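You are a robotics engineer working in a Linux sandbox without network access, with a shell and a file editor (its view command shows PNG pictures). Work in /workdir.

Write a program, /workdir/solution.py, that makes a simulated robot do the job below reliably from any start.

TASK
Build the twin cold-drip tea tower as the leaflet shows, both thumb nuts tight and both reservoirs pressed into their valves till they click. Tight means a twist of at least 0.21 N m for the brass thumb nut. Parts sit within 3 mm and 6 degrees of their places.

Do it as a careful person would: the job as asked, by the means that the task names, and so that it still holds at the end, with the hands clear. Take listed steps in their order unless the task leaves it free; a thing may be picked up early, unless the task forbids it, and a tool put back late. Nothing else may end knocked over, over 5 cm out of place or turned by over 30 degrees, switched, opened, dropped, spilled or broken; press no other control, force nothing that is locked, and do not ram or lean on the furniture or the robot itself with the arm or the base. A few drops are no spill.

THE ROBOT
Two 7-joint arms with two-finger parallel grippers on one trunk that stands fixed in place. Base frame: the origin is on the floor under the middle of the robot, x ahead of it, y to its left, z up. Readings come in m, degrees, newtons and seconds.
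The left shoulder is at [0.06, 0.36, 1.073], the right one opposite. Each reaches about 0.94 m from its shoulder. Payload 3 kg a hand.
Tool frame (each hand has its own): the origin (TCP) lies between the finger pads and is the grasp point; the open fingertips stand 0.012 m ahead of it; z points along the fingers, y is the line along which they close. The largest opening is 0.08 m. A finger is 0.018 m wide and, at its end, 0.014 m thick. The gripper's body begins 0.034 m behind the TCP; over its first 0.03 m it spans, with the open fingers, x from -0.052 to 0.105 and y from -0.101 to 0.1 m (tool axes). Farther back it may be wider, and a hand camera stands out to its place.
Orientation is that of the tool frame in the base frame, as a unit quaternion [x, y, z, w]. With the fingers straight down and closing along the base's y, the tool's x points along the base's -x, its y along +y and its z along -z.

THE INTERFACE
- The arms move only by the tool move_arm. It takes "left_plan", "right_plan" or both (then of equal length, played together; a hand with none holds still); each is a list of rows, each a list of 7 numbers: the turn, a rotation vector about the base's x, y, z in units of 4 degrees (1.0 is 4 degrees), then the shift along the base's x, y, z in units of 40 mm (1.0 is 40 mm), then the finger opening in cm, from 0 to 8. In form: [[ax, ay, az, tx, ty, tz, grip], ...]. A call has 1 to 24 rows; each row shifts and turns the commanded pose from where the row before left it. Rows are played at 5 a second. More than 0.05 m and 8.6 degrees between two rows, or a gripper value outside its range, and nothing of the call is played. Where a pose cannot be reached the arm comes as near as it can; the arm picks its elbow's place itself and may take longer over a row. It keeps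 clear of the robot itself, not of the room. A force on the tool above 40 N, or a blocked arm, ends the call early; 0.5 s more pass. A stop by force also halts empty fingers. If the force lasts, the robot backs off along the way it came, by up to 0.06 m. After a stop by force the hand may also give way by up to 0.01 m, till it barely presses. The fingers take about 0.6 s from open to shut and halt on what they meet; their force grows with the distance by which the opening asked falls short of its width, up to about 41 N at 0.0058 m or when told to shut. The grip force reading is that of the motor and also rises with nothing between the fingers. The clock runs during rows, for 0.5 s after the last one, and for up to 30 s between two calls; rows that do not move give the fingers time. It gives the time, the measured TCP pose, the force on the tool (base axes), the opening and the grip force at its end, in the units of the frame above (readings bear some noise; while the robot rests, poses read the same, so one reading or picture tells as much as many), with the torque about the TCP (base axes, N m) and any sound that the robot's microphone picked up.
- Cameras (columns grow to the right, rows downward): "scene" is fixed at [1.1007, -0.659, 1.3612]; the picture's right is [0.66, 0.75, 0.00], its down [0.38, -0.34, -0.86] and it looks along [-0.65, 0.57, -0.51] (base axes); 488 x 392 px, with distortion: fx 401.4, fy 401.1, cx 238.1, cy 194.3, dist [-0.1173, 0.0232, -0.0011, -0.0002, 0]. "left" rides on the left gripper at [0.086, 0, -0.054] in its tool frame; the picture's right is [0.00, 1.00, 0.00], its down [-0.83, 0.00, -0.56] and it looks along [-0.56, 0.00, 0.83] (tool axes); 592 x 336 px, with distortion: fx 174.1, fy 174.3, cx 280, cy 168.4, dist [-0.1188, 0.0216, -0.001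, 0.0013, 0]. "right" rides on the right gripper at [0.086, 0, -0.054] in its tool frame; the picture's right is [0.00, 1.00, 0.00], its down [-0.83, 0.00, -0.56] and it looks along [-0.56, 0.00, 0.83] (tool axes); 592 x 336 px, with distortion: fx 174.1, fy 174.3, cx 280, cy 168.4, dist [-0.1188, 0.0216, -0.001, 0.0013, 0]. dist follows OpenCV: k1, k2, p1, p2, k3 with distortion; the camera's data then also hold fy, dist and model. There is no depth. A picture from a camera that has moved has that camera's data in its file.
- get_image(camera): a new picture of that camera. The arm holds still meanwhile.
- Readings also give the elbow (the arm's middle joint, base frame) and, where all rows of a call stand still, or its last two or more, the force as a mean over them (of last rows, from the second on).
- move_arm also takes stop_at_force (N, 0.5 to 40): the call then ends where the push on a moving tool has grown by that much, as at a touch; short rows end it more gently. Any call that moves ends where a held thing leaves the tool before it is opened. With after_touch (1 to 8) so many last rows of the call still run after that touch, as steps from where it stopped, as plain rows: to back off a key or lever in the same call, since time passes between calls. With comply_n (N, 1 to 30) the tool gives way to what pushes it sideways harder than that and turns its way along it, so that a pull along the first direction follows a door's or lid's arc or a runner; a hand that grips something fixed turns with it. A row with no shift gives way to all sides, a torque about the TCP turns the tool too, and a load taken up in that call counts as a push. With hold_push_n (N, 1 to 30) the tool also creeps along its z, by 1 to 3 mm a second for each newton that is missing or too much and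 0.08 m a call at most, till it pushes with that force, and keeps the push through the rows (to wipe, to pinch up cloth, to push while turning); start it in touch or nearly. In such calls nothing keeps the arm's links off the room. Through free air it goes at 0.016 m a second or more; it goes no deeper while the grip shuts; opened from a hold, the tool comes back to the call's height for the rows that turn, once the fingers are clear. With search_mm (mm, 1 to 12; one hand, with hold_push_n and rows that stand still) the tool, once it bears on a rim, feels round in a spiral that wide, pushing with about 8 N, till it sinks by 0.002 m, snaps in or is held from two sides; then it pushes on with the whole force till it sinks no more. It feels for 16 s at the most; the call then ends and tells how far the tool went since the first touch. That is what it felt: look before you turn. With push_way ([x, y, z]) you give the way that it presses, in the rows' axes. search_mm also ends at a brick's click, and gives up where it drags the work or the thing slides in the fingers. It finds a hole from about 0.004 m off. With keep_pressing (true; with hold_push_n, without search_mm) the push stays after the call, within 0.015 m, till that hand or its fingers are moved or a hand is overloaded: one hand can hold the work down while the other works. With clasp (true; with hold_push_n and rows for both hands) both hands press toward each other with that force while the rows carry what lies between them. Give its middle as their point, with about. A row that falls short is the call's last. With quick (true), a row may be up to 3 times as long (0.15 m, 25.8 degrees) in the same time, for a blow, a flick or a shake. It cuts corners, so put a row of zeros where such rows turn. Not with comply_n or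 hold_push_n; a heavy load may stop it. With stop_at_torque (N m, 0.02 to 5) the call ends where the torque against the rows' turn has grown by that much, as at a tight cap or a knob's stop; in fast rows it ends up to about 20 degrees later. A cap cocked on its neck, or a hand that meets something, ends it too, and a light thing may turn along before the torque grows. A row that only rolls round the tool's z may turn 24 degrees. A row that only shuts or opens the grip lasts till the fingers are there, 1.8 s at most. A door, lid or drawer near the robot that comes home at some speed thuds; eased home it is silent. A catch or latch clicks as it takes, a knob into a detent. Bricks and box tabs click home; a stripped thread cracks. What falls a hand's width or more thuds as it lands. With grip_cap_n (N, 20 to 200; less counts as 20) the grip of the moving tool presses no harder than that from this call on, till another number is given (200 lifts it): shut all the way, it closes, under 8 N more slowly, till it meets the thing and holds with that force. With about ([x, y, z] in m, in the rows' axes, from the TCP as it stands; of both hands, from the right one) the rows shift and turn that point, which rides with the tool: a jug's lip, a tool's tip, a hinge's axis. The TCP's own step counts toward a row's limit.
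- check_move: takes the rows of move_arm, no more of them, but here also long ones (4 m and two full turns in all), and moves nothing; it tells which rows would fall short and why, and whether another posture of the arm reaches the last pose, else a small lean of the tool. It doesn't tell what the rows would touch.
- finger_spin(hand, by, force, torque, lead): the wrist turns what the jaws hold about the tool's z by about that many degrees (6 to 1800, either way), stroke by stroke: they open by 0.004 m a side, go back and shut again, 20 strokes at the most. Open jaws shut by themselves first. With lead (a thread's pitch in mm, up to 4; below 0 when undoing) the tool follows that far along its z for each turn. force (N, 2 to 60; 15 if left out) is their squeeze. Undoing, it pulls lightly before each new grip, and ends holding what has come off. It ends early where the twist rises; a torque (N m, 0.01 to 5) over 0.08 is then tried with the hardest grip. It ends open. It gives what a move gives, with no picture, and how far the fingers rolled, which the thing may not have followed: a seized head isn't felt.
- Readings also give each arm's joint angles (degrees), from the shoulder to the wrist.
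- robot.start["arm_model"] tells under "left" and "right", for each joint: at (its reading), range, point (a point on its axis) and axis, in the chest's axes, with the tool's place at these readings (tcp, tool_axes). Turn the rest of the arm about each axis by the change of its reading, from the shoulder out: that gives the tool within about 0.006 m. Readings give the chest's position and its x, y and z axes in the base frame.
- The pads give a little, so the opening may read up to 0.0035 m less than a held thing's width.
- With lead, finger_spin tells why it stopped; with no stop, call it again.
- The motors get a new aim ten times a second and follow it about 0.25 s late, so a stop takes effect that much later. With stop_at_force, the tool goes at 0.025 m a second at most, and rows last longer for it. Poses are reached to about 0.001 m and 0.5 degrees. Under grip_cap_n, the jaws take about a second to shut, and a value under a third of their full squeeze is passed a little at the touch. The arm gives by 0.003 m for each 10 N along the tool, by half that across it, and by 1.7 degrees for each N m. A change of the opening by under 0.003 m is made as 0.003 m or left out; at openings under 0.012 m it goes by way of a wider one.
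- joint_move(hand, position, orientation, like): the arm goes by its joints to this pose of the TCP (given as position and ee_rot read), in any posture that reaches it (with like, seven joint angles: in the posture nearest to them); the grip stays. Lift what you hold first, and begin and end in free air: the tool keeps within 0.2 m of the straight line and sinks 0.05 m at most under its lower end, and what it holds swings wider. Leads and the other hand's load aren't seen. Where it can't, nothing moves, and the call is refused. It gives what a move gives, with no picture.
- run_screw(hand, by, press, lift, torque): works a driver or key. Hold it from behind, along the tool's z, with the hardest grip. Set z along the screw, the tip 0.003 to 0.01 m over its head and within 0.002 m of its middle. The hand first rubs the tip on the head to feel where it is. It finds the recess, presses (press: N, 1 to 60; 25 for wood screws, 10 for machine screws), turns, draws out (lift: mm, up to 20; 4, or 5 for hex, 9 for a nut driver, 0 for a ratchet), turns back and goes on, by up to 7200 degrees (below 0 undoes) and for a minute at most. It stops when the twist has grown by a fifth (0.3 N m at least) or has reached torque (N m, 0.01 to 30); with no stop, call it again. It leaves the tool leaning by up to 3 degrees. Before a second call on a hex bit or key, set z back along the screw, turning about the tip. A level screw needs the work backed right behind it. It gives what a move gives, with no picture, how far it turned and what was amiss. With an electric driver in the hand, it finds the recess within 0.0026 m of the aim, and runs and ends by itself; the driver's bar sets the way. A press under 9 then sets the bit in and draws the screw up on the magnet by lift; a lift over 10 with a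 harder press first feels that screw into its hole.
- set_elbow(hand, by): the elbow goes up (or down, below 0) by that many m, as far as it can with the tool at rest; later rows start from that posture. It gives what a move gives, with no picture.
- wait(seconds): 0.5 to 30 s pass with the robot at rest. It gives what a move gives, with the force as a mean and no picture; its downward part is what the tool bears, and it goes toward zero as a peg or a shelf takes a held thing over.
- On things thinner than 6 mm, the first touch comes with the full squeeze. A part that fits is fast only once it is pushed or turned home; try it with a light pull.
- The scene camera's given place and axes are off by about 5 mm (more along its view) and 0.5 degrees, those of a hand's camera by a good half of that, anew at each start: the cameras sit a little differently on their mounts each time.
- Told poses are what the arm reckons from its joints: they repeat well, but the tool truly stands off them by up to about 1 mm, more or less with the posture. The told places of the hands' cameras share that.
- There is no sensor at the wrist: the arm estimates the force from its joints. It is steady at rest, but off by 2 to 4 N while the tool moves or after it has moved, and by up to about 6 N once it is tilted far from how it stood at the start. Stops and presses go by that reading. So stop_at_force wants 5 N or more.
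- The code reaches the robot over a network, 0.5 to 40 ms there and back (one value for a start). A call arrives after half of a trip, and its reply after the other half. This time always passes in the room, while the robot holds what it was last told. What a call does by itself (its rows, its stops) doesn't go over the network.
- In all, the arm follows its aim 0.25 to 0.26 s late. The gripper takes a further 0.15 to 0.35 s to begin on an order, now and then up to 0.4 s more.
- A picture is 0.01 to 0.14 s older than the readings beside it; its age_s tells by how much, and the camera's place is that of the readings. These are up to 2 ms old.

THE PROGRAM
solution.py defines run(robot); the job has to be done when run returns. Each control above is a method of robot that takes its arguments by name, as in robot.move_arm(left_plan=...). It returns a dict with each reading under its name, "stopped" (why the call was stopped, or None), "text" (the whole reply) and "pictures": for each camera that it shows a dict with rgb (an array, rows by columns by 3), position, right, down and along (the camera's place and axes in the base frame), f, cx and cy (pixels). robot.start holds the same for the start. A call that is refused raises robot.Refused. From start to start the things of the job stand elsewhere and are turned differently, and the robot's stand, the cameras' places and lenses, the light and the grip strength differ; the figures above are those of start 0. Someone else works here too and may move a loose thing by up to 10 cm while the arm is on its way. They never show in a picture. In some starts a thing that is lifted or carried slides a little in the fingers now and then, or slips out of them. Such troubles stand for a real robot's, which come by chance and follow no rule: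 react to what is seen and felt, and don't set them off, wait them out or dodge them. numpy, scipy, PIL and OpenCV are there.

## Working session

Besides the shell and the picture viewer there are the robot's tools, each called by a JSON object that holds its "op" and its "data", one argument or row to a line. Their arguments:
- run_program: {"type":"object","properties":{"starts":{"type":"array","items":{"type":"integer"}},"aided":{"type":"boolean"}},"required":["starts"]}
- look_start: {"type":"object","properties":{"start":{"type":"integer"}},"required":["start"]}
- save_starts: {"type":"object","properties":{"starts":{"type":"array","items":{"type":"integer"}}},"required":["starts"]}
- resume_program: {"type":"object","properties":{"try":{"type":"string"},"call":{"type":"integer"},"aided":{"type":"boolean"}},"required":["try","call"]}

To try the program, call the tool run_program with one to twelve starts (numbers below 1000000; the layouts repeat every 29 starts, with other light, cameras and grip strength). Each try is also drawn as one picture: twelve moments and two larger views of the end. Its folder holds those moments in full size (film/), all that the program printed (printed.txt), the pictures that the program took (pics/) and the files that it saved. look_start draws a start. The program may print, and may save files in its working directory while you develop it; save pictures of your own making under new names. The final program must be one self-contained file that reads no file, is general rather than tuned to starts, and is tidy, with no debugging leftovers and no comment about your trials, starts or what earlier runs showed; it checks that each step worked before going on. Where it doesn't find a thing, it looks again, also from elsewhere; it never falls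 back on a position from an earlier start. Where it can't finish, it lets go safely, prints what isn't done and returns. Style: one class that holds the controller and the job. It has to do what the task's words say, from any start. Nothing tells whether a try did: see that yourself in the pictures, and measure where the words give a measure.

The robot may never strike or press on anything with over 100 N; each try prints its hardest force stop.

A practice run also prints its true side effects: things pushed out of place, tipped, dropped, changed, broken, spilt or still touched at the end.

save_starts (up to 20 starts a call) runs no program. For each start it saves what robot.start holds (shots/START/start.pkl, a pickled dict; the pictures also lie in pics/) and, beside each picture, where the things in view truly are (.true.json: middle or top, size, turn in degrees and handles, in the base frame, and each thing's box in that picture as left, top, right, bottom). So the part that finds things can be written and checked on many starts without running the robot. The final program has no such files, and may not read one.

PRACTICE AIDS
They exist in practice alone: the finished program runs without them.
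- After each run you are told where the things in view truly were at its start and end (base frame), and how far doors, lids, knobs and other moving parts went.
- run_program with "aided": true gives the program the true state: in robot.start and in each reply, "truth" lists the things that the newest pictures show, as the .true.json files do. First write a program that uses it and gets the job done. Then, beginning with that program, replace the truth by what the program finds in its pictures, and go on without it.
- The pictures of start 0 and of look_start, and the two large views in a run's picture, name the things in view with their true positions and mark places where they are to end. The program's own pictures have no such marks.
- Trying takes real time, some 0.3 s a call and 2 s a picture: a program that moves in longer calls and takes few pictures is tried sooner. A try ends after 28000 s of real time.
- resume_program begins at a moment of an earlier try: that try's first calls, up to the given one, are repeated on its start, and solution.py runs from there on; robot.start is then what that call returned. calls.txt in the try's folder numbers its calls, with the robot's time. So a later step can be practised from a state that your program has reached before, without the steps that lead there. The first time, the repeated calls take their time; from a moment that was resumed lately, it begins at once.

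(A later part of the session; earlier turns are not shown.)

```bash
cd /workdir; cat src/c_see.py
```

```text
    # ------------------------------------------------------------------ pictures

    def make_view(self, hand, picture, gap):
        """A picture with the pose that the tool had, which the camera's data give without noise."""
        u, _, vt = np.linalg.svd(np.c_[picture["right"], picture["down"], picture["along"]])
        axes = u @ vt @ CAMERA_AXES.T
        view = Record(hand=hand, R=axes, p=np.array(picture["position"]) - axes @ CAMERA_PLACE,
                      image=np.asarray(picture["rgb"], np.float32), shares=None, load=[], dist=picture["dist"],
                      lens=(picture["f"], picture.get("fy", picture["f"]), picture["cx"], picture["cy"]))
        view.free = np.zeros(view.image.shape[:2], np.uint8)
        view.free[3:-3, 3:-3] = 1
        mount = self.arms[hand].mount
        boxes = [((-0.034, 0.034), (y, y + 0.052), (-0.05, -0.033)) for y in (-0.104, -0.052, 0, 0.052)]
        for side in (-1, 1):
            boxes.append(((-0.01, 0.01), side * (gap / 2 + np.array([0, 0.016])), (-0.008, 0.0135)))
            boxes.append(((-0.012, 0.012), side * (gap / 2 + np.array([0.004, 0.029])), (-0.036, -0.006)))
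        for box in boxes:
            corners = np.array(np.meshgrid(*box)).reshape(3, -1).T
            pixels = self.pixels(view, (corners - mount.p) @ mount.R)
            hull = cv2.convexHull(np.round(pixels).astype(np.int32))
            cv2.fillConvexPoly(view.free, hull, 0)
        view.free = cv2.erode(view.free, np.ones((3, 3), np.uint8))
        return view

    def camera(self, view):
        mount = self.arms[view.hand].mount
        return Record(p=view.p + view.R @ mount.p, R=view.R @ mount.R)

    @staticmethod
    def pixels(view, rays):
        """Where points given in the camera's axes lie in the picture."""
        depth = np.maximum(rays[..., 2], np.hypot(rays[..., 0], rays[..., 1]) / 3 + 1e-6)
        x, y = rays[..., 0] / depth, rays[..., 1] / depth
        k1, k2, p1, p2, k3 = view.dist
        r2 = x * x + y * y
        k = 1 + r2 * (k1 + r2 * (k2 + r2 * k3))
        return np.stack([view.lens[0] * (x * k + 2 * p1 * x * y + p2 * (r2 + 2 * x * x)) + view.lens[2],
                         view.lens[1] * (y * k + p1 * (r2 + 2 * y * y) + 2 * p2 * x * y) + view.lens[3]], -1)

    def project(self, view, points):
        camera = self.camera(view)
        return self.pixels(view, (points - camera.p) @ camera.R)

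    @staticmethod
    def sample(image, pixels, how=cv2.INTER_LINEAR):
        return cv2.remap(image, np.atleast_3d(pixels).reshape(len(pixels), -1, 2).astype(np.float32), None, how)

    def colour_shares(self, view):
        """For each named colour, how likely each pixel is to have it."""
        if view.shares is None:
            logs = np.log(cv2.GaussianBlur(view.image, (0, 0), 0.6) + 8)
            features = np.dstack([logs[..., 1], logs[..., 0] - logs[..., 1], logs[..., 2] - logs[..., 1]])
            on_table = self.project(view, np.mgrid[0.27:0.95:0.01, -0.26:0.3:0.01, TABLE:TABLE + 1].T.reshape(-1, 3))
            seen = self.sample(features, on_table)[self.sample(view.free, on_table, cv2.INTER_NEAREST) > 0]
            table = np.median(seen, 0)
            for _ in range(3):
                table = np.median(seen[np.argsort((np.abs(seen - table) / [5, 1, 1.5]).max(1))[:len(seen) // 2]], 0)
            likely = {name: np.exp(-0.5 * (((features - table - np.float32(mean)) / np.float32(spread)) ** 2).sum(2))
                      for name, (mean, spread) in COLOURS.items()}
            total = sum(likely.values()) + 0.02
            view.shares = {name: (value / total).astype(np.float16) for name, value in likely.items()}
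        return view.shares

    # ------------------------------------------------------------------ finding parts

    def candidates(self, kind, views, count, solids=(), known=()):
        """The known poses and the places on the table whose colours fit this kind best, as (score, pose)."""
        model, step = KINDS[kind], 0.002
        grid = np.moveaxis(np.mgrid[0.16:1.02:step, -0.34:0.48:step].astype(np.float32), 0, -1)
        layers = {}
        for probe in model.probes:
            if (probe.colours, probe.z) in layers:
                continue
            points = np.dstack([grid, np.full(grid.shape[:2], model.top + probe.z, np.float32)])
            total, weights = 0.0, 1e-3
            for view in views:
                pixels, eye = self.project(view, points), self.camera(view).p
                share = sum(self.colour_shares(view)[name].astype(np.float32) for name in probe.colours.split())
                steep = (eye[2] - points[..., 2]) / np.linalg.norm(points - eye, axis=2)
                weight = self.sample(view.free, pixels, cv2.INTER_NEAREST) * steep ** 3
                total, weights = total + weight * self.sample(share, pixels), weights + weight
            layers[probe.colours, probe.z] = (total / weights).astype(np.float32)
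        best, best_yaw = np.zeros(grid.shape[:2]), np.zeros(grid.shape[:2])
        for yaw in getattr(model, "yaws", [0]):
            score = 1.0
            for probe in model.probes:
                cells = np.round(probe.points @ upright(UP, yaw).R[:2, :2].T / step).astype(int)
                size = np.abs(cells).max(0)
                kernel = np.zeros(2 * size + 1, np.float32)
                np.add.at(kernel, tuple((cells + size).T), 1 / len(cells))
                share = cv2.filter2D(layers[probe.colours, probe.z], -1, kernel, borderType=cv2.BORDER_CONSTANT)
                score = score * np.clip(share if probe.wanted else 1 - share, 0.02, 1)
            best_yaw[score > best] = yaw
            best = np.maximum(best, score)
        if solids:
            best[distances(np.dstack([grid, np.zeros(best.shape)]), solids).min(2) < 0.004] = 0
        found = [(1.5 * best[np.linalg.norm(grid - pose.p[:2], axis=2) < 0.006].max(initial=0), pose) for pose in known]
        for _ in range(count):
            cell = np.unravel_index(best.argmax(), best.shape)
            pose = upright([*grid[cell], model.top], best_yaw[cell])
            found.append((best[cell], pose))
            along = np.abs((grid - grid[cell]) @ pose.R[:2, :2]) - (0.1 if kind == "shelf" else 0, 0)
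            best[np.hypot(np.maximum(along[..., 0], 0), along[..., 1]) < (0.018 if kind == "spacer" else 0.03)] = 0
        return found

    # ------------------------------------------------------------------ fitting outlines

    @staticmethod
    def outline_points(outline, eye):
        """Points on an outline as seen from eye, with their tangents, outward normals and element numbers."""
        rows = []
        for number, element in enumerate(outline):
            sight = eye - element.at
            if element.form == "dots":
                points, along, outward = element.points, element.along, element.outward
            elif element.form == "line":
                span = element.b - element.a
                count = int(np.clip(80 * np.linalg.norm(span) / np.linalg.norm(sight - element.a - span / 2), 4, 70))
                points = element.a + np.outer((np.arange(count) + 0.5) / count, span)
                along, outward = np.tile(span, (count, 1)), np.tile(element.a + element.b, (count, 1))
            elif element.form == "ring":
                count = int(np.clip(550 * element.r / np.linalg.norm(sight), 10, 120))
                angles = np.arange(count) * 2 * np.pi / count
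                outward = np.c_[np.cos(angles), np.sin(angles), 0 * angles]
                near = outward @ sight > element.r
                outward = outward[{"all": near | ~near, "near": near, "far": ~near}[element.half]]
                points, along = element.r * outward, np.cross(UP, outward)
            else:
                away = np.hypot(*sight[:2])
                if away < 1.5 * element.r:
                    continue
                count = int(np.clip(87 * (np.arctan2(away, sight[2] - element.height) - np.arctan2(away, sight[2])), 1, 50))
                angles = np.arctan2(sight[1], sight[0]) + np.repeat([-1, 1], count) * np.arccos(element.r / away)
                outward = np.c_[np.cos(angles), np.sin(angles), 0 * angles]
                heights = (np.arange(count) + 0.5) / count * element.height
                points, along = element.r * outward + np.outer(np.tile(heights, 2), UP), np.tile(UP, (2 * count, 1))
            rows.append(np.c_[points + element.at, along, outward, np.full(len(points), number)])
        rows = np.vstack(rows)
        return rows[:, :3], rows[:, 3:6], rows[:, 6:9], rows[:, 9].astype(int)

    def visible_outline(self, view, outline, pose, solids):
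        """The outline's points in the part's frame that this view shows, with their normals in the picture."""
        eye = self.camera(view).p
        local, along, outward, number = self.outline_points(outline, (eye - pose.p) @ pose.R)
        points = local @ pose.R.T + pose.p
        pixels = self.project(view, points)
        normal = (self.project(view, points + 1e-4 * along @ pose.R.T) - pixels)[:, ::-1] * (1, -1)
        normal /= np.linalg.norm(normal, axis=1)[:, None] + 1e-12
        normal *= np.sign(((self.project(view, points + 1e-4 * outward @ pose.R.T) - pixels) * normal).sum(1))[:, None]
        seen = self.sample(view.free, pixels, cv2.INTER_NEAREST)[:, 0] > 0
        rays = points[:, None] + (eye - points)[:, None] * np.linspace(0.03, 0.9, 60)[:, None]
        for columns, margin in ((solids, -0.0015), (view.load, 0.0015)):
            if columns and seen.any():
                seen[seen] = distances(rays[seen], columns, True).min((1, 2)) > margin
        shade = np.array([element.shade for element in outline])[number]
        return Record(view=view, local=local[seen], normal=normal[seen], number=number[seen], shade=shade[seen])

    def contrast(self, track, pixels, offsets):
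        """The colour step across each outline point, moved along its normal by each of the offsets."""
        along = track.normal[:, None, ::-1] * (0.8, -0.8)
        spots = pixels[:, None] + offsets[:, None] * track.normal[:, None]
        step = sum(sign * self.sample(track.view.image, spots - sign * 0.5 * track.normal[:, None] + k * along,
                                      cv2.INTER_CUBIC) for sign in (1, -1) for k in (-1, 0, 1)) / 3
        return np.linalg.norm(step, axis=2) * (track.shade[:, None] * step.sum(2) >= 0)

    def nearest_edges(self, track, pixels, reach):
        """How far along its normal each point's edge lies, in pixels, and how strong that edge is."""
        offsets = np.arange(-reach - 0.5, reach + 0.51, 0.25)
        step = self.contrast(track, pixels, offsets)
        peaks = (step[:, 1:-1] >= step[:, :-2]) & (step[:, 1:-1] > step[:, 2:])
        worth = peaks * np.sqrt(step[:, 1:-1]) * np.exp(-0.5 * (offsets[1:-1] / reach) ** 2)
        best, rows = worth.argmax(1) + 1, np.arange(len(step))
        a, b, c = (step[rows, best + k] for k in (-1, 0, 1))
        return offsets[best] + np.clip(0.125 * (a - c) / np.minimum(a - 2 * b + c, -1e-6), -0.125, 0.125), b * peaks.any(1)

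    def best_shift(self, tracks, pose, search):
        """Of these shifts of the part, the one that lays its outline on the strongest edges."""
        score, turns = np.zeros(len(search)), Rotation.from_rotvec(search[:, 3:]).as_matrix()
        for track in tracks:
            points = np.einsum("hij,pj->phi", turns, track.local @ pose.R.T, optimize=True) + search[:, :3] + pose.p
            pixels = self.project(track.view, points)
            across, down = (self.sample(cv2.Sobel(track.view.image, -1, *order, scale=0.125), pixels)
                            for order in ((1, 0), (0, 1)))
            step = across * np.float32(track.normal[:, :1, None]) + down * np.float32(track.normal[:, 1:, None])
            step = np.linalg.norm(step, axis=2) * (track.shade[:, None] * step.sum(2) <= 0)
            score += (step / (step + 9) * self.sample(track.view.free, pixels, cv2.INTER_NEAREST)).sum(0)
        return search[score.argmax()]

    def fit(self, outline, views, guess, spread, solids=(), search=None, calibrate=None):
        """Fits an outline to the views. spread is how far the pose may be off the guess (3 shifts, 3 turns).

        search holds shifts to try first. With calibrate (six such spreads) the camera mounts are fitted too.
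        The result's quality is the share of the visible outline that lies on an edge.
        """
        pose = Record(p=guess.p.copy(), R=guess.R.copy(), quality=0.0, support=0, shown=0,
                      growth=np.zeros(len(outline)))
        hands = sorted({view.hand for view in views}) if calibrate else []
        spreads = np.r_[spread, np.tile(calibrate or [], len(hands))].reshape(-1, 6) * np.repeat([1, np.pi / 180], 3)
        spreads = np.r_[spreads.ravel(), [0.1 if element.form == "dots" else 0.4 for element in outline]]
        state = np.zeros(len(spreads))
        for stage, reach in enumerate((5, 4, 3, 2, 1.5, 1.5) if calibrate else (2.5, 2, 1.5, 1.25, 1.25)):
            if stage in (0, 2):
                tracks = [self.visible_outline(view, outline, pose, solids) for view in views]
                tracks = [track for track in tracks if len(track.local) > 3]
                if not tracks:
                    return pose
            if stage == 0 and search is not None:
                state[:6] = self.best_shift(tracks, pose, search)
                pose.p, pose.R = pose.p + state[:3], turn(state[3:6]) @ pose.R
            rows, errors, strengths = [], [], []
            for track in tracks:
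                view, points = track.view, track.local @ pose.R.T + pose.p
                pixels = self.project(view, points)
                growth = state[-len(outline):][track.number]
                error, strength = self.nearest_edges(track, pixels + growth[:, None] * track.normal, reach)
                slope = ((self.project(view, points[:, None] + 1e-5 * np.eye(3)) - pixels[:, None])
                         * track.normal[:, None]).sum(2) / 1e-5
                blocks = [slope, np.cross(points - pose.p, slope)]
                for hand in hands:
                    blocks += [-(hand == view.hand) * block @ view.R
                               for block in (slope, np.cross(points - self.camera(view).p, slope))]
                rows.append(np.hstack(blocks + [np.eye(len(outline))[track.number]]))
                errors.append(error)
                strengths.append(strength)
            rows, errors, strengths = np.vstack(rows), np.concatenate(errors), np.concatenate(strengths)
            change = np.zeros(len(state))
            for _ in range(4):
                left = errors - rows @ change
                weights = strengths ** 2 / (strengths ** 2 + 80) / (1 + (left / (0.35 * reach)) ** 2) ** 2 / 0.7 ** 2
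                information = rows.T @ (weights[:, None] * rows) + np.diag(spreads ** -2.0)
                change = np.linalg.solve(information, rows.T @ (weights * errors) - state / spreads ** 2)
            state += change
            pose.p, pose.R = pose.p + change[:3], turn(change[3:6]) @ pose.R
            for k, hand in enumerate(hands, 1):
                mount = self.arms[hand].mount
                mount.p, mount.R = mount.p + change[6 * k:6 * k + 3], turn(change[6 * k + 3:6 * k + 6]) @ mount.R
        on_edge = (np.abs(left) < 0.5) & (strengths > 5)
        pose.quality, pose.support, pose.shown = on_edge.mean(), int(on_edge.sum()), len(on_edge)
        pose.growth = state[-len(outline):]
        return pose

    def imprint(self, view, outline, pose):
        """The edges that the picture really shows of a part, as an outline by which to know it again."""
        track = self.visible_outline(view, outline, pose, ())
        points, growth = track.local @ pose.R.T + pose.p, pose.growth[track.number]
        pixels, axes = self.project(view, points), self.camera(view).R[:, :2]
        error, strength = self.nearest_edges(track, pixels + growth[:, None] * track.normal, 1.25)
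        outward, along = track.normal @ axes.T, track.normal[:, ::-1] * (1, -1) @ axes.T
        scale = ((self.project(view, points + 1e-5 * outward) - pixels) * track.normal).sum(1) / 1e-5
        points += outward * ((growth + error) / scale)[:, None] - pose.p
        points, along, outward = (rows[strength > 4] @ pose.R for rows in (points, along, outward))
        return [Record(form="dots", at=np.zeros(3), points=points, along=along, outward=outward, shade=0)]
```

```bash
cd /workdir; cat src/d_job.py
```

```text
    # ------------------------------------------------------------------ surveying

    def sweep(self):
        """Pictures of the whole table from both hands; each new sweep looks from a little elsewhere."""
        for arm in self.arms.values():
            self.rise(arm, max(1.08, self.travel_height(arm, arm.angles)))
            if abs(arm.angles[0]) > 30 or arm.side * arm.p[1] < 0.1:
                self.park(arm)
        level, views = np.zeros(3), []
        height = max(1.06, self.travel_height(self.arms["left"], level))
        ahead, apart = ((0.0, 0.165), (0.04, 0.19), (-0.03, 0.15))[self.sweeps % 3]
        self.sweeps += 1
        for x in (0.34, 0.45, 0.56, 0.67, 0.77):
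            plans = {}
            for hand, arm in self.arms.items():
                arm.opening, arm.parked = 0.08, False
                place = (x + ahead, apart * arm.side - 0.005, height)
                plans[hand] = self.rows(arm, self.within_reach(arm, place, level), level)
            self.check(self.play(plans, 3))
            views += [self.look(arm) for arm in self.arms.values()]
        return views

    def calibrate(self, views):
        """Finds the tower's base, and from views all round it, how each camera really sits on its hand."""
        model = KINDS["base"]
        self.tower = self.candidates("base", views, 1)[0][1]
        for hand, arm in self.arms.items():
            own = [view for view in views if view.hand == hand]
            arm.mount = Record(p=CAMERA_PLACE.copy(), R=CAMERA_AXES.copy())
            for yaw, tilt, back in ((45, -15, 0.05), (90, 0, 0.04), (135, 25, -0.09), (180, 0, 0.09)):
                yaw = -arm.side * yaw
                place = np.r_[self.tower.p[:2], 1.08] - back * upright(UP, yaw).R[:, 0]
                self.travel(arm, place, np.array([yaw, tilt, 0.0]))
                own.append(self.look(arm))
            pose = self.fit(model.outline[:4], own, self.tower, [0.02, 0.02, 0.0005, 0.05, 0.05, 5],
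                            search=shifts(0.012, 0.012, 0, 0.002), calibrate=[0.002] * 3 + [0.2] * 3)
            pose = self.fit(model.outline, own, pose, [0.02, 0.02, 0.0007, 0.1, 0.1, 5],
                            calibrate=[0.003] * 3 + [0.35] * 3)
            if pose.quality < 0.55:
                raise Setback("the tower's base was not found")
            self.tower = upright([*pose.p[:2], BASE_TOP], heading(pose))

    def locate(self, kind, views, guess, reach, solids=()):
        """Fits a part that stands near guess."""
        search = shifts(reach, reach, 0, 0.002 if kind == "shelf" else 0.001)
        spread = [0.01, 0.01, 0.001, 0.1, 0.1, 0.1]
        if kind == "shelf":
            lying = TABLE + KINDS[kind].solids[0][2]
            search = np.vstack([search + np.eye(6)[2] * (top - guess.p[2]) for top in (KINDS[kind].top, lying)])
            spread = [0.01, 0.01, 0.01, 0.1, 0.1, 3]
        return self.fit(KINDS[kind].outline, views, guess, spread, solids, search)

    def nearest_views(self, views, point, count):
        showing = [view for view in views
                   if self.sample(view.free, self.project(view, point[None]), cv2.INTER_NEAREST).all()]
        return sorted(showing, key=lambda view: np.linalg.norm(
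            self.camera(view).p - 0.08 * view.R[:, 0] - point))[:count]

    def survey(self):
        """Finds the tower and all parts that are still to be fitted."""
        views = self.sweep()
        if self.leaflet is None:
            self.calibrate(views)
            guess = self.candidates("leaflet", views, 1)[0][1]
            self.leaflet = self.fit(KINDS["leaflet"].outline, views, guess, [0.05, 0.01, 0.001, 0.5, 0.1, 3],
                                    search=shifts(0.02, 0.01, 0, 0.002))
        else:
            self.find_tower(views, [pose for _, pose in self.candidates("base", views, 3)])
        for view in views:
            self.hide_tower(view)
        self.loose = [part for kind in dict.fromkeys(seat.kind for seat in self.seats if not seat.filled)
                      for part in self.find_parts(kind, views)]
        if self.work_area is None:
            self.work_area = cv2.convexHull(np.float32([part.pose.p[:2] for part in self.loose]))
            self.note_holders()

    def hide_tower(self, view):
        """Leaves the parts already on the tower out of a picture."""
        around = np.arange(16) * np.pi / 8
        for seat in self.seats:
            for x, y, c, s, hx, hy, radius, *heights, _ in self.solids_of(seat.kind, self.seat_pose(seat)) * seat.filled:
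                rim = np.sign(np.cos(around + 0.1)) * hx + 1j * np.sign(np.sin(around + 0.1)) * hy
                rim = x + 1j * y + (c + 1j * s) * (rim + radius * np.exp(1j * around))
                points = np.vstack([np.c_[rim.real, rim.imag, np.full(16, z)] for z in heights])
                cv2.fillConvexPoly(view.free, cv2.convexHull(np.round(self.project(view, points)).astype(np.int32)), 0)

    def find_parts(self, kind, views):
        """As many parts of this kind as are still needed: those that fit best in colour and outline."""
        taken = [column(self.tower.p, 1, 0, (0.135, 0.055), heading(self.tower)),
                 column(self.leaflet.p + self.leaflet.R[:, 1] * 0.2, 1, 0, (1, 0.2), heading(self.leaflet))]
        known = [part for part in self.loose if part.kind == kind]
        scored = []
        for colour, guess in self.candidates(kind, views, 6, taken, [part.pose for part in known]):
            pose = self.locate(kind, self.nearest_views(views, guess.p, 4), guess, 0.008)
            misses = sum(name == kind and np.linalg.norm(place - pose.p) < 0.01 for name, place in self.misses)
            scored.append((colour * pose.quality ** 2 / 2 ** misses, upright(pose.p, heading(pose))))
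        parts = []
        for _, pose in sorted(scored, key=lambda pair: -pair[0]):
            if all(np.hypot(*(pose.p - other.pose.p)[:2]) > 0.015 for other in parts):
                detours = sum(part.detours for part in known if np.linalg.norm(part.pose.p - pose.p) < 0.01)
                parts.append(Record(kind=kind, pose=pose, detours=detours, weighed=-1))
        return parts[:sum(seat.kind == kind and not seat.filled for seat in self.seats)]

    def note_holders(self):
        """Notes the blocks in which the valves and brew glasses stand, the reservoirs' rings and the shelves' rests."""
        places = {kind: [part.pose.p for part in self.loose if part.kind == kind] for kind in KINDS}
        self.holes = [place - KINDS[kind].solids[0][2] * UP for kind in ("brew glass", "reservoir")
                      for place in places[kind]]
        self.holders = [column(place, 0.757, 0.031) for place in places["reservoir"]]
        self.holders += [column(part.pose.p, 0.752, 0, (0.09, 0.05), heading(part.pose))
                         for part in self.loose if part.kind == "shelf" and part.pose.p[2] > 0.761]
        for glass in places["brew glass"]:
            valve = min(places["valve"], key=lambda place: abs(np.hypot(*(place - glass)[:2]) - 0.09))
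            yaw = np.degrees(np.arctan2(*(valve - glass)[1::-1]))
            self.holders.append(column((valve + glass) / 2, 0.777, 0, (0.0725, 0.025), yaw))

    # ------------------------------------------------------------------ taking and setting down

    def lower(self, arm, height, step, force=6):
        """Goes straight down (or up) to this height; tells whether a touch ended the move early."""
        stopped = self.play({arm.hand: self.rows(arm, [*arm.p[:2], height], step=step)}, stop_at_force=force)
        self.check(stopped and "force on the tool" not in stopped and stopped)
        return bool(stopped)

    def is_there(self, part, view, solids):
        """False where the picture shows the part's place well, and the part is not in it."""
        pose = self.fit(KINDS[part.kind].outline, [view], part.pose, [0.001] * 3 + [0.1, 0.1, 0.3], solids)
        return pose.shown < 25 or pose.quality > 0.3

    def approach(self, plan, solids):
        """Looks at the part from close by and brings the open fingers down around it."""
        arm, part, views = plan.arm, plan.part, []
        yaw = plan.take_yaw - heading(part.pose)
        arm.opening = plan.grasp.opening
        position, angles = self.tool_pose(part.kind, part.pose, plan.grasp, plan.take_yaw, True)
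        for lift, reach in ((0.14, 0.01), (0.04, 0.004)):
            place = self.within_reach(arm, position + lift * UP, angles)
            if views:
                self.go(arm, place, angles, 0.025, 3)
            else:
                self.travel(arm, place, angles)
            views.append(self.look(arm))
            pose = self.locate(part.kind, views, part.pose, reach, solids)
            found = Record(kind=part.kind, pose=upright(pose.p, heading(pose)))
            if pose.quality < 0.3 or not self.is_there(found, views[-1], solids):
                self.misses.append((part.kind, part.pose.p))
                raise Setback(f"the {part.kind} is not where it was")
            self.check_neighbours(part, views[-1])
            part.pose = found.pose
            position, angles = self.tool_pose(part.kind, part.pose, plan.grasp, heading(pose) + yaw, True)
        self.go(arm, position + 0.03 * UP, angles)
        if self.lower(arm, position[2], 0.005) and arm.p[2] > position[2] + 0.003:
            raise Setback(f"the fingers met something on their way to the {part.kind}")
        if not self.is_there(part, self.look(arm), solids):
            raise Setback(f"the {part.kind} is not between the fingers")

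    def check_neighbours(self, part, view):
        """Makes sure that nothing nearby has been moved, since it might now stand in the hand's way."""

    def take(self, plan):
        """Grips a loose part and lifts it clear of its place."""
        arm, part, model = plan.arm, plan.part, KINDS[plan.part.kind]
        self.approach(plan, self.tower_solids() + self.loose_solids(part))
        width = self.set_fingers(arm, 0)
        if abs(width - model.width) > 0.004:
            self.set_fingers(arm, plan.grasp.opening)
            self.misses.append((part.kind, part.pose.p))
            raise Setback(f"the fingers closed on {width * 1000:.0f} mm instead of a {part.kind}")
        view = self.look(arm)
        grip = Record(p=(part.pose.p - view.p) @ view.R * (1, 0, 1), R=view.R.T @ upright(UP, arm.angles[0]).R)
        spread = [0.002, 0.002, 0.002, 2, 1, 1] if part.kind == "shelf" else [0.0007, 0.001, 0.0005, 0.2, 0.2, 0.2]
        grip = self.fit(model.outline, [self.in_tool(view)], grip, spread)
        arm.held = Record(kind=part.kind, part=part, yaw=plan.take_yaw, grip=grip,
                          imprint=self.imprint(self.in_tool(view), model.outline, grip))
        self.loose = [other for other in self.loose if other is not part]
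        if self.lower(arm, arm.p[2] + 0.035, 0.005, 15):
            raise Setback(f"the {part.kind} is stuck in its place")
        self.check_hold(arm)

    @staticmethod
    def in_tool(view):
        """The same picture, with the tool's frame for the room's."""
        return Record(**{**vars(view), "p": np.zeros(3), "R": np.eye(3), "load": []})

    def check_hold(self, arm):
        kind = arm.held.kind
        if abs(self.reading[arm.hand + "_grip_width"] - KINDS[kind].width) > 0.004:
            self.loose.append(arm.held.part)
            arm.held = None
            raise Setback(f"the {kind} slipped out of the fingers")

    def check_grip(self, arm, view):
        """Makes sure that the part is still held, and follows it where it has slid between the fingers."""
        self.check_hold(arm)
        held, views, shelf = arm.held, [self.in_tool(view)], arm.held.kind == "shelf"
        outline = KINDS["shelf"].outline if shelf else held.imprint
        still = self.fit(outline, views, held.grip, [1e-4] * 3 + [0.05] * 3)
        slid = self.fit(outline, views, held.grip, [0.005, 0.002, 0.005, 2, 8, 1] if shelf else
                        [0.005, 0.0002, 0.005, 0.1, 8, 0.1], (), shifts(0.006, 0, 0.01, 0.001, 14))
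        if slid.support > (still.support if shelf else 1.15 * still.support + 3):
            held.grip = slid
            view.load = self.solids_of(held.kind, carried(view, slid))

    def holding_pose(self, arm, goal, yaw, lift=0.0):
        """The tool's pose that brings the held part upright to goal, or lift above it, at about this yaw."""
        grip, length = arm.held.grip, KINDS[arm.held.kind].solids[-1][2]
        level = angles_of(grip.R.T, 0)
        angles = np.array([yaw, *level[1:]])
        if arm.held.kind == "shelf":
            angles[0] += (heading(goal) + level[0] - yaw + 90) % 180 - 90
        return goal.p + UP * (lift - length) - attitude(angles) @ (grip.p - grip.R[:, 2] * length), angles

    def insert(self, arm, goal, yaw):
        """Lowers the held part until it rests at goal; where it bears on a rim, it feels for the hole."""
        kind = arm.held.kind
        for _ in range(5):
            home = self.holding_pose(arm, goal, yaw)[0][2]
            touched = self.lower(arm, max(arm.p[2] - 0.024, home - 0.012), 0.001)
            if not touched and arm.p[2] > home + 0.016:
                touched = self.lower(arm, home + 0.006, 0.004, 8)
            touched = touched or self.lower(arm, home - 0.012, 0.001)
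            self.check_hold(arm)
            if not touched:
                raise Setback(f"the {kind} found nothing to rest on")
            if arm.p[2] < home + 0.0035:
                return
            self.play({arm.hand: []}, 2, hold_push_n=7, search_mm=3, push_way=[0, 0, -1])
            self.check_grip(arm, self.look(arm))
            position, angles = self.holding_pose(arm, goal, yaw)
            self.go(arm, [*position[:2], arm.p[2] + 0.001], angles)
        raise Setback(f"the {kind} does not go in")

    def release(self, arm, kind):
        arm.held = None
        self.set_fingers(arm, KINDS[kind].width + 0.01)
        self.go(arm, arm.p + 0.03 * UP, step=0.01)

    def set_down(self, arm, spot, yaw):
        """Sets the held part down on the table or into a holder."""
        part, solids = arm.held.part, KINDS[arm.held.kind].solids
        neck = solids[-1][2] - solids[0][2] if part.kind in IN_HOLDERS else 0.0
        self.travel(arm, *self.holding_pose(arm, spot, yaw, neck + 0.025))
        self.check_grip(arm, self.look(arm))
        self.go(arm, *self.holding_pose(arm, spot, yaw, neck + 0.006), step=0.01, rest=2)
        self.insert(arm, spot, yaw)
        part.pose = spot
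        self.loose.append(part)
        self.release(arm, part.kind)

    # ------------------------------------------------------------------ fitting parts

    def find_tower(self, views, guesses=()):
        """Finds the tower near its last place, or else near one of the guesses."""
        outline = list(KINDS["base"].outline)
        for seat in self.seats:
            if seat.filled:
                top = KINDS[seat.kind].outline[:4 if seat.kind == "shelf" else 1]
                outline += moved(top, seat.x, seat.top - BASE_TOP)
        last, fits = self.tower, []
        for self.tower in (last, *guesses):
            fits.append(self.fit(outline, views, self.tower, [0.01, 0.01, 0.0007, 0.05, 0.05, 2],
                                 self.tower_solids(), shifts(0.008, 0.008, 0, 0.001)))
        self.tower, pose = last, max(fits, key=lambda fit: fit.quality)
        if pose.quality < 0.35:
            raise Setback("the tower is not where it was")
        self.tower = upright([*pose.p[:2], BASE_TOP], heading(pose))

    def aim(self, seat, views):
        """Where the part will come to rest, measured on the very part or rod that is to guide it."""
        goal, under = self.seat_pose(seat), None
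        if seat.guide == "base":
            return goal
        if seat.guide in ("rod", "rods"):
            places = (0.0,) if seat.guide == "rod" else (-ROD_X, ROD_X)
            outline = [element for x in places
                       for element in (flanks(-0.06, -0.002, 0.0039, x), ring(0, 0.003, x, "far"))]
            guess = upright([*goal.p[:2], ROD_TOP], heading(goal))
        else:
            under = [other for other in self.seats
                     if other.filled and other.kind == seat.guide and other.x in (0, seat.x)][-1]
            outline, guess = KINDS[under.kind].outline, self.seat_pose(under)
        lengthy = seat.guide in ("rods", "shelf")
        pose = self.fit(outline, views, guess, [0.002, 0.002, 0.001, 0.1, 0.1, 0.5 if lengthy else 0.01],
                        self.tower_solids([under]))
        offset = (goal.p - guess.p) @ guess.R
        return upright([*(pose.p + pose.R @ (offset * (1, 1, 0)))[:2], seat.top + seat.short], heading(pose))

    def view_seat(self, arm, seat, angles):
        """Pictures of the seat from places where the held part does not hide it."""
        goal, views = self.seat_pose(seat), []
        height, eye = self.travel_height(arm, angles), attitude(angles) @ CAMERA_PLACE
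        drop = height + eye[2] - seat.top + KINDS[seat.kind].solids[-1][2]
        back = 0.02 + drop * np.tan(np.radians(max(0, -angles[1])))
        spots = {"rod": [(0, 0.05), (0, -0.05)],
                 "rods": [(-ROD_X, 0.08), (ROD_X, 0.08), (ROD_X, -0.08), (-ROD_X, -0.08)]}.get(seat.guide, [(0, 0)])
        for along, aside in spots:
            place = goal.p + upright(UP, angles[0]).R @ [along - back - abs(aside) / 3, aside, 0] - eye
            self.travel(arm, self.within_reach(arm, [*place[:2], height], angles), angles)
            views.append(self.look(arm))
            if arm.held:
                self.check_grip(arm, views[-1])
        return views

    def fit_in(self, arm, seat, yaw):
        """Carries the held part to its seat, lowers it home and lets go. Returns where it should now stand."""
        views = self.view_seat(arm, seat, self.holding_pose(arm, self.seat_pose(seat), yaw)[1])
        self.find_tower(views)
        goal, above = self.aim(seat, views), seat.entry - seat.short
        self.travel(arm, *self.holding_pose(arm, goal, yaw, above + 0.025))
        for lift in (0.006, 0.003):
            views.append(self.look(arm))
            self.check_grip(arm, views[-1])
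            goal = self.aim(seat, views)
            self.go(arm, *self.holding_pose(arm, goal, yaw, above + lift), step=0.01, rest=3)
        self.heard = []
        self.insert(arm, goal, yaw)
        seat.filled = True
        if seat.kind == "reservoir":
            self.press(arm, seat)
        self.release(arm, seat.kind)
        self.go(arm, arm.p + 0.03 * UP, rest=3)
        return goal

    def misplaced(self, arm, seat, goal):
        """Looks at the part just fitted. Returns None if it sits in its seat, else the part as a loose one."""
        outline, solids, views = KINDS[seat.kind].outline, self.tower_solids([seat]), [self.look(arm)]
        spread = [0.001, 0.001, 0.001, 0.1, 0.1, 1 if seat.kind == "shelf" else 0.1]
        if self.fit(outline, views, goal, spread, solids).quality > 0.5:
            return None
        views += self.view_seat(arm, seat, arm.angles)
        seated = self.fit(outline, views, goal, spread, solids)
        pose = self.fit(outline, views, goal, [0.01] * 3 + spread[3:], solids, shifts(0.01, 0.01, 0.01, 0.002))
        if pose.quality > max(0.5, 1.5 * seated.quality) and np.linalg.norm(pose.p - goal.p) > 0.003:
            seat.filled = False
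            self.loose.append(Record(kind=seat.kind, pose=upright(pose.p, heading(pose)), detours=0, weighed=-1))
            return self.loose[-1]
        if seated.quality < 0.15:
            seat.filled = False
            raise Setback(f"the {seat.kind} is not in its seat")
        return None

    def press(self, arm, seat):
        """Presses a reservoir into its valve until the click is heard."""
        for force in (30, 36):
            if not seat.fast:
                self.lower(arm, arm.p[2] - 0.02, 0.001, force)
                seat.fast = any("snap" in sound or "click" in sound for sound in self.heard)

    def bears_twist(self, arm):
        """Twists the nut in small steps with the hardest grip; tells whether it bears more than it must."""
        self.set_fingers(arm, 0)
        twists = []
        while len(twists) < 14 and (len(twists) < 3 or np.mean(twists[-3:]) < TWIST):
            self.go(arm, angles=arm.angles - (1.5, 0, 0), rest=1)
            twists.append(self.reading[arm.hand + "_moment"][2])
        self.set_fingers(arm, KINDS["nut"].width + 0.01)
        return np.mean(twists[-3:]) >= TWIST

    def tighten(self, arm, seat):
        """Runs the nut between the fingers down its thread until it is tight."""
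        for _ in range(8):
            height = arm.p[2]
            self.note(self.robot.finger_spin(hand=arm.hand, by=1800, force=25, torque=TWIST, lead=PITCH))
            stopped, arm.opening = self.reading["stopped"], self.reading[arm.hand + "_grip_width"]
            self.resync(arm)
            self.look(arm)
            seat.short = max(0.0, seat.short - height + arm.p[2])
            seat.fast = bool(stopped) and self.bears_twist(arm)
            if seat.fast or arm.p[2] < seat.top - 0.002:
                return

    def fasten(self, seat):
        """Grips a nut from straight above and tightens it, or grips a reservoir again and presses it home."""
        seat.tries += 1
        seat.filled, part = False, Record(kind=seat.kind, pose=self.seat_pose(seat))
        part.pose.p[2] += seat.short
        plan, solids = self.plan([part], [part.pose], grasps=self.grasps(seat.kind, False)[:1]), self.tower_solids()
        seat.filled = True
        if plan.gap < 0:
            raise Setback(f"the {seat.kind} on the tower cannot be reached")
        self.approach(plan, solids)
        if seat.kind == "nut":
            self.tighten(plan.arm, seat)
        else:
            self.set_fingers(plan.arm, 0)
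            self.press(plan.arm, seat)
        self.release(plan.arm, seat.kind)

    # ------------------------------------------------------------------ the job

    def next_move(self):
        """Does the next thing that the leaflet asks for. Returns False when nothing is left to do."""
        for seat in self.seats:
            if seat.filled and not seat.fast and seat.tries < 3:
                self.fasten(seat)
                return True
        steps = [seat.step for seat in self.seats if not seat.filled]
        if not steps:
            return False
        seats = [seat for seat in self.seats if seat.step == min(steps) and not seat.filled]
        plan = self.next_plan(seats)
        self.take(plan)
        if plan.spot:
            plan.part.detours += 1
            self.set_down(plan.arm, plan.spot, plan.put_yaw)
            return True
        seat = seats[plan.goal]
        for _ in range(2):
            part = self.misplaced(plan.arm, seat, self.fit_in(plan.arm, seat, plan.put_yaw))
            if part is None:
                return True
            plan = self.plan([part], [self.seat_pose(seat)])
            if plan.gap < 0:
                break
            self.take(plan)
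        raise Setback(f"the {seat.kind} does not stay in its seat")

    def free_hands(self):
        """Puts a held part back where it came from, or at least down on something, and lifts both hands clear."""
        for arm in self.arms.values():
            if arm.held:
                try:
                    self.lower(arm, arm.p[2] + 0.03, 0.005, 15)
                    self.check_hold(arm)
                    self.set_down(arm, arm.held.part.pose, arm.held.yaw)
                except Setback as setback:
                    print(f"While putting it back: {setback}.")
            if arm.held:
                self.lower(arm, TABLE + 0.014, 0.003)
                self.release(arm, arm.held.kind)
            self.rise(arm, self.travel_height(arm, arm.angles))

    def build(self):
        setbacks, surveyed, working = 0, False, True
        while working and setbacks < MAX_SETBACKS:
            try:
                if not surveyed:
                    self.free_hands()
                    self.survey()
                    surveyed = True
                working = self.next_move()
            except (Setback, self.robot.Refused) as setback:
                print(f"Setback: {setback}.")
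                setbacks, surveyed = setbacks + 1, False
                for arm in self.arms.values():
                    self.resync(arm)
        try:
            self.free_hands()
            for arm in self.arms.values():
                self.park(arm)
        except (Setback, self.robot.Refused) as setback:
            print(f"The arms are not parked: {setback}.")
        undone = [f"a {seat.kind} is not {'fastened' if seat.filled else 'fitted'}"
                  for seat in self.seats if not (seat.filled and seat.fast)]
        print(f"Not done: {'; '.join(undone)}." if undone else "The tower is built.")
```

```bash
cd /workdir; cat src/z_dev.py; cat fk.py; cat off.py; cat an.py; cat t_plan.py; cat pr.sh
```

```text
import pickle, time, base64, zlib, traceback, sys
np.set_printoptions(precision=2,suppress=True,linewidth=200)
NAMES={'beaker':'glass beaker','shelf':'tower shelf','brew glass':'amber brew glass','filter':'white filter','spacer':'brass spacer','nut':'brass thumb nut','valve':'black drip valve','reservoir':'blue reservoir','lid':'wooden lid'}
class Proxy:
    def __init__(s,r,n): s.r=r;s.n=n;s.start=r.start;s.Refused=r.Refused;s.calls=[];s.pic=None;s.truth=None
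    def __getattr__(s,name):
        f=getattr(s.r,name)
        def g(**k):
            res=f(**k);s.n+=1
            if name=='get_image': s.pic=res['pictures'][k['camera']];s.truth=res.get('truth')
            else:
                s.calls.append((s.n,name,k,{a:b for a,b in res.items() if a not in('pictures','text','truth')}))
                extra=[l for l in res['text'].split('\n') if not l.startswith(('t:','left','right','chest','truth'))]
                if extra and not(len(extra)==1 and res['stopped'] and 'as much as was asked' in res['stopped']): print('   #%d %s:'%(s.n,name),' | '.join(extra)[:400])
            return res
        return g
def ang(R): return Rotation.from_matrix(R).as_rotvec(degrees=True)
def middle(kind,pose): return pose.p-pose.R[:,2]*KINDS[kind].solids[-1][2]/2
class Dev(TeaTower):
    def __init__(s,robot,state=None):
        st=pickle.loads(zlib.decompress(base64.b64decode(state))) if state else None
        s.log=[];s.views={};s.t0=time.time();s.said={}
        robot=Proxy(robot,st['n'] if st else 0)
        super().__init__(robot)if not st else None
        if st:
            s.robot=robot;s.reading={**st['reading'],**robot.start};s.__dict__.update(st['vars'])
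    def snap(s,tag):
        v={k:x for k,x in vars(s).items() if k not in('robot','reading','log','views','t0','survey')}
        pickle.dump(dict(n=s.robot.n,vars=v,reading={k:x for k,x in s.reading.items() if k not in('pictures','truth')},tag=tag),open('state_%03d.pkl'%s.robot.n,'wb'))
    def make_view(s,hand,picture,gap):
        v=super().make_view(hand,picture,gap);v.id=s.robot.n
        s.views[v.id]=(hand,{k:x for k,x in picture.items() if k!='rgb'},gap,s.robot.truth)
        return v
    def look(s,arm):
        p,a=arm.p.copy(),np.array(arm.angles,float);v=super().look(arm)
        s.log.append(dict(what='look',id=v.id,by=sys._getframe(1).f_code.co_name,sent=(p,a),got=(v.p,arm.angles),held=arm.held and pickle.loads(pickle.dumps(arm.held)),elbow=s.reading[arm.hand+'_elbow'],joints=s.reading[arm.hand+'_joint angles'],
            loose=pickle.loads(pickle.dumps(s.loose)),seats=pickle.loads(pickle.dumps(s.seats)),tower=s.tower,mount=pickle.loads(pickle.dumps(arm.mount))))
        for t in s.robot.truth or []:
            kind=[k for k in NAMES if NAMES[k]==t['name']]
            if not kind or s.work_area is None: continue
            kind=kind[0];known=[middle(kind,p.pose) for p in s.loose if p.kind==kind]+[middle(kind,s.seat_pose(x)) for x in s.seats if x.kind==kind and x.filled]+[middle(kind,carried(v,arm.held.grip)) for _ in [0] if arm.held and arm.held.kind==kind]
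            d=min([np.linalg.norm(k-t['centre']) for k in known],default=1)
            key=(kind,*np.round(np.array(t['centre'])*200))
            if (d>0.011 or t['tilt']>4) and key not in s.said and not(kind=='nut' and t['centre'][2]>0.97):
                s.said[key]=1;print('  !TRUTH #%d'%v.id,kind,t['centre'],'tilt',t['tilt'],'off %.0f'%(d*1e3))
        return v
    def check_grip(s,arm,view):
        g=arm.held.grip;super().check_grip(arm,view);h=arm.held;w=carried(view,h.grip);m=middle(h.kind,w)
        T=[t for t in s.robot.truth or [] if t['name']==NAMES[h.kind]]
        t=min(T,key=lambda t:np.linalg.norm(m-t['centre'])) if T else None
        ch=np.linalg.norm(g.p-h.grip.p)>5e-4 or np.linalg.norm(ang(g.R@h.grip.R.T))>1
        print('   %s #%d'%('!SLID' if ch else 'grip',view.id),(h.grip.p*1e3).round(1),'tilt %.1f'%np.degrees(np.arccos(min(1,w.R[2,2]))),'w%.1f'%(1e3*s.reading[arm.hand+'_grip_width']),*(('true-belief',((t['centre']-m)@view.R*1e3).round(1),'tilt',t['tilt']) if t else ()))
    def fit(s,outline,views,guess,spread,solids=(),search=None,calibrate=None):
        mounts={h:Record(p=a.mount.p.copy(),R=a.mount.R.copy()) for h,a in s.arms.items()}
        r=super().fit(outline,views,guess,spread,solids,search,calibrate)
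        by=sys._getframe(1).f_code.co_name
        if by=='locate': by=sys._getframe(2).f_code.co_name+'.locate'
        if not by.startswith(('<list','find_parts.')) and views:
            s.log.append(dict(what='fit',by=by,outline=outline,views=[(v.id,v.p,v.R,v.load) for v in views],guess=Record(p=guess.p,R=guess.R),spread=spread,solids=solids,search=search,calibrate=calibrate,result=r,mounts=mounts))
            print('     %-12s #%d'%(by,views[-1].id),'p',(r.p*1000).round(1),'d',((r.p-guess.p)*1000).round(1),ang(r.R@guess.R.T).round(2),'q%.2f n%d'%(r.quality,r.support))
        return r
    def lower(s,arm,height,step,force=6,**k):
        z=arm.p[2];r=super().lower(arm,height,step,force,**k)
        print('   lower #%d %.1f->%.1f at %.1f %s'%(s.robot.n,z*1e3,height*1e3,s.told_position(arm)[2]*1e3,'TOUCH' if r else ''),'F',s.reading[arm.hand+'_wrist_force'],'M',s.reading[arm.hand+'_moment'],*(['w%.1f'%(1e3*s.reading[arm.hand+'_grip_width'])]))
        return r
    def set_fingers(s,arm,o,*a,**k):
        w=super().set_fingers(arm,o,*a,**k);print('   fingers %.1f -> %.1f gf %s'%(o*1e3,w*1e3,s.reading[arm.hand+'_grasp_force']));return w
    def survey(s,*a):
        super().survey(*a)
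        print('SURVEY #%d tower'%s.robot.n,(s.tower.p*1000).round(1),round(heading(s.tower),2),' '.join('%s(%.0f,%.0f)'%(p.kind[:4],*p.pose.p[:2]*1000) for p in s.loose))
        for h,a in s.arms.items(): print(' mount',h,(a.mount.p-CAMERA_PLACE)*1000,ang(a.mount.R@CAMERA_AXES.T))
    def next_move(s):
        s.snap(('step',))
        if sum(x.filled for x in s.seats)>=STOP: return False
        return super().next_move()
    def approach(s,P,*a):
        g=P.grasp;print('TAKE #%d t%.0f real%.0f'%(s.robot.n,s.reading['t'],time.time()-s.t0),P.part.kind,P.arm.hand,(P.part.pose.p*1000).round(),'tilt',g.tilt,'along %.0f aside %.0f'%(g.along*1e3,g.aside*1e3),'roll',g.roll,'yaws %.0f %.0f'%(P.take_yaw,P.put_yaw),'gap %.1f'%(P.gap*1000),'spot %s'%(P.spot.p*1e3).round() if P.spot else '')
        return super().approach(P,*a)
    def insert(s,arm,goal,yaw):
        print('   home %.1f'%(1e3*s.holding_pose(arm,goal,yaw)[0][2]));return super().insert(arm,goal,yaw)
    def fit_in(s,arm,seat,yaw):
        s.snap(('fit_in',arm.hand,[i for i,x in enumerate(s.seats) if x is seat][0],yaw));print(' FIT #%d'%s.robot.n,seat.kind,seat.x);return super().fit_in(arm,seat,yaw)
    def free_hands(s):
        s.snap(('setback',));return super().free_hands()
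    def bears_twist(s,arm):
        n=len(s.robot.calls);r=super().bears_twist(arm);print('  TWIST',r,[c[3][arm.hand+'_moment'][2] for c in s.robot.calls[n:]]);return r
    def tighten(s,arm,seat):
        if SKIP: seat.fast=True;return
        super().tighten(arm,seat);print('  NUT short %.1f z %.1f'%(seat.short*1e3,arm.p[2]*1e3),seat.fast)
def run(robot):
    d=Dev(robot,STATE)
    try:
        tag=pickle.loads(zlib.decompress(base64.b64decode(STATE)))['tag'] if STATE else ('setback',)
        if 'experiment' in globals(): experiment(d,tag)
        else:
            if tag[0]=='fit_in': d.fit_in(d.arms[tag[1]],d.seats[tag[2]],tag[3])
            if tag[0]!='setback':
                sv=d.survey
                def once(): d.survey=sv
                d.survey=once
            d.build()
    except Exception: traceback.print_exc(file=sys.stdout)
    print('END #%d t%.0f real%.0f'%(d.robot.n,d.reading['t'],time.time()-d.t0),'filled',sum(x.filled for x in d.seats))
    pickle.dump(dict(log=d.log,views=d.views,calls=d.robot.calls),open('log.pkl','wb'))
from an import *
ST=pickle.load(open('/workdir/shots/0/start.pkl','rb'))
def fk(h,q,ST=ST):
    M=ST['arm_model'][h];R=np.eye(3);t=np.array(ST['chest position'],float);P=[];A=[]
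    for at,p,a,x in zip(M['at'],M['point'],M['axis'],q):
        p=np.array(p);P.append(R@p+t);A.append(R@np.array(a));r=turn(np.array(a)*np.radians(x-at));t=t+R@(p-r@p);R=R@r
    return np.array(P),np.array(A),R@np.array(M['tcp'])+t,R
if __name__=='__main__':
    print(ST['arm_model'])
    for q,rod in (([23.7, 57.3, 7.4, 68.5, -9.1, 38.1, 4.3],(0.622,-0.066,0.99)),([9.4, 39.1, 23.2, 103.7, -21.8, 34.1, -2.8],(0.479,0.007,0.99))):
        P,A,t,R=fk('left',q);print(P.round(3),A,t.round(3))
        d=np.array(rod)-P[5];print('rod in link5: along forearm',(d@A[4]*1000).round(),'j6 axis',(d@A[5]*1000).round(),'third',(d@np.cross(A[4],A[5])*1000).round())
import sys,time,types,pickle,glob
import numpy as np, cv2
np.set_printoptions(precision=2,suppress=True,linewidth=200)
src=open('/workdir/src/a_head.py').read()+''.join(open(f).read() for f in sorted(glob.glob('/workdir/src/[b-y]_*.py')))
exec(compile(src,'see','exec'))
def new():
    return TeaTower(Record(start=pickle.load(open('/workdir/shots/0/start.pkl','rb'))))
def mnt(s,h): m=s.arms[h].mount; return np.r_[(m.p-CAMERA_PLACE)*1000,Rotation.from_matrix(m.R@CAMERA_AXES.T).as_rotvec(degrees=True)]
def square(r,step):
    return shifts(r,r,0,step)
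def overlay(s,view,outline,pose,solids=(),scale=4,pad=14,size=None):
    t=s.visible_outline(view,outline,pose,solids); px=s.project(view,t.local@pose.R.T+pose.p)
    im=view.image[...,::-1].astype(np.uint8).copy(); im[view.free==0]//=2
    if len(px)==0: return im[:50,:50]
    lo=np.maximum(px.min(0)-pad,0).astype(int);hi=(px.max(0)+pad).astype(int)
    if size: scale=size/(hi-lo).max()
    im=cv2.resize(im[lo[1]:hi[1],lo[0]:hi[0]],None,fx=scale,fy=scale,interpolation=cv2.INTER_CUBIC)
    for u in (px-lo+.5)*scale-.5: cv2.circle(im,tuple(np.round(u).astype(int)),0 if scale<3 else 1,(0,255,0),-1)
    return im
from off import *
import off,json,os
from vw import mont,hs,vs
class U(pickle.Unpickler):
    def find_class(s,m,n):
        return getattr(off,n) if m.startswith('<') else super().find_class(m,n)
def rundir(run): return glob.glob(f'/workdir/runs/{run}*')[0]
def load(run):
    L=U(open(rundir(run)+'/log.pkl','rb')).load();L['dir']=rundir(run);L['s']=new();return L
def picfile(L,i):
    if 'files' not in L:
        L['files']={}
        J=[(f,np.array(json.load(open(f))['position'])) for f in sorted(glob.glob(L['dir']+'/pics/*.json')) if not f.endswith('true.json') and not os.path.basename(f).startswith('000')]
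        k=0
        for j in sorted(L['views']):
            while np.abs(J[k][1]-L['views'][j][1]['position']).max()>1e-4 or L['views'][j][0] not in J[k][0]: k+=1
            L['files'][j]=J[k][0][:-5]+'.png';k+=1
    return L['files'][i]
def raw(L,i): return cv2.imread(picfile(L,i))
def view(L,i):
    h,p,gap,_=L['views'][i];v=L['s'].make_view(h,{**p,'rgb':raw(L,i)[...,::-1]},gap);v.id=i;return v
def views_of(L,f):
    for h,m in f['mounts'].items(): L['s'].arms[h].mount=Record(p=m.p.copy(),R=m.R.copy())
    V=[]
    for i,p,R,ld in f['views']:
        v=view(L,i);v.p,v.R,v.load=p,R,ld;V.append(v)
    return V
def fits(L,by=None,i=None): return [f for f in L['log'] if f['what']=='fit' and (by is None or f['by'].startswith(by)) and (i is None or f['views'][-1][0]==i)]
def show(L,f,size=400,only=None):
    V=views_of(L,f)
    return [overlay(L['s'],v,f['outline'],f['result'],f['solids'],size=size) for v in (V if only is None else V[-only:])]
from off import *
def setup(st):
    D=pickle.load(open(f'v/det{st}.pkl','rb'));s=new()
    s.tower=D['base'][0];s.leaflet=D['leaflet'][0]
    s.loose=[Record(kind=k,pose=upright([*p.p[:2],KINDS[k].top if p.p[2]>0.761 or k!='shelf' else 0.755],heading(p)),detours=0,weighed=-1) for k in D if k not in('base','leaflet') for p in D[k]]
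    s.note_holders()
    s.work_area=cv2.convexHull(np.float32([p.pose.p[:2] for p in s.loose]))
    return s
def why(s,P,goal):
    k=P.part.kind;ob=s.obstacles(P.part);out=[]
    for i in (0,1):
        pos,ang=s.tool_pose(k,[P.part.pose,goal][i],P.grasp,[P.take_yaw,P.put_yaw][i],i==0)
        import off;rec=[];d0=off.distances
        def d(*a):
            r=d0(*a);rec.append((a,r));return r
        off.distances=d;g=s.strain(P.arm,pos,ang,[P.grasp.opening,KINDS[k].width+.01][i],ob,[])[1];off.distances=d0
        (pts,cols),r=rec[0];rad=np.r_[s.hand_spheres(P.arm,.05)[:,3],[.058]*15];r=r-rad[:,None];a,b=np.unravel_index(r.argmin(),r.shape)
        out.append((g,' <%s %s yaw%.0f pt%s ob%d%s>'%('TP'[i],(P.part.pose.p[:2]*1000).round(),ang[0],((pts[a]-pos)@attitude(ang)*1000).round(),b,(np.array(cols[b])[[0,1,6,7]]*1000).round())))
    return min(out)[1]
def rehearse(s):
    line='';ok=True
    while not all(x.filled for x in s.seats):
        step=min(x.step for x in s.seats if not x.filled);seats=[x for x in s.seats if x.step==step and not x.filled]
        try: P=s.next_plan(seats)
        except Setback as e:
            ok=False;P=s.plan([p for p in s.loose if p.kind==seats[0].kind],[s.seat_pose(x) for x in seats]);line+=' FAIL'
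            if P.cost==np.inf: return line+' %s NONE'%seats[0].kind
        g=P.grasp;k=P.part.kind
        if P.spot is not None:
            line+=' [@%d %s:%s,t%d,g%.0f %s->%s]'%(step,k[:4],P.arm.hand[0],g.tilt,P.gap*1e3,(P.part.pose.p[:2]*1e3).round(),(P.spot.p[:2]*1e3).round());P.part.pose=P.spot;P.part.detours+=1;pass;continue
        if P.gap<0.002: line+=why(s,P,s.seat_pose(seats[P.goal]))
        if P.gap<0.003 or abs(g.tilt)>32 or k=='shelf' or (k=='nut' and g.tilt):
            line+=' %s:%s,t%d%s%s,g%.0f'%(k[:4],P.arm.hand[0],g.tilt,',a%.0f,s%.0f,r%d'%(g.along*1e3,g.aside*1e3,g.roll) if k=='shelf' else '',' shallow'*(g.depth!=KINDS[k].depth),P.gap*1000)
        seats[P.goal].filled=True;s.loose=[p for p in s.loose if p is not P.part]
        for a in s.arms.values(): a.parked=a is not P.arm
    return line
if __name__=='__main__':
  for st in map(int,sys.argv[1:]):
    t0=time.time();print(st,rehearse(setup(st)),'T%.0f'%(time.time()-t0),flush=True)
#!/bin/bash
# usage: pr.sh rundir [pattern]
sed -E 's/hardest press of base, trunk or arm so far: [0-9]+ N( \| )?//; s/stops so far: [0-9]+( \| )?//; s/stopped in row [0-9]+ \([a-z]+ hand\): the force on the tool changed by as much as was asked.*//; s/; the commanded pose is now the measured one//' runs/$1*/printed.txt | grep -vE '^   #[0-9]+ [a-z_]+: *$' | grep -E "${2:-.}" | cut -c1-${W:-230}
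```

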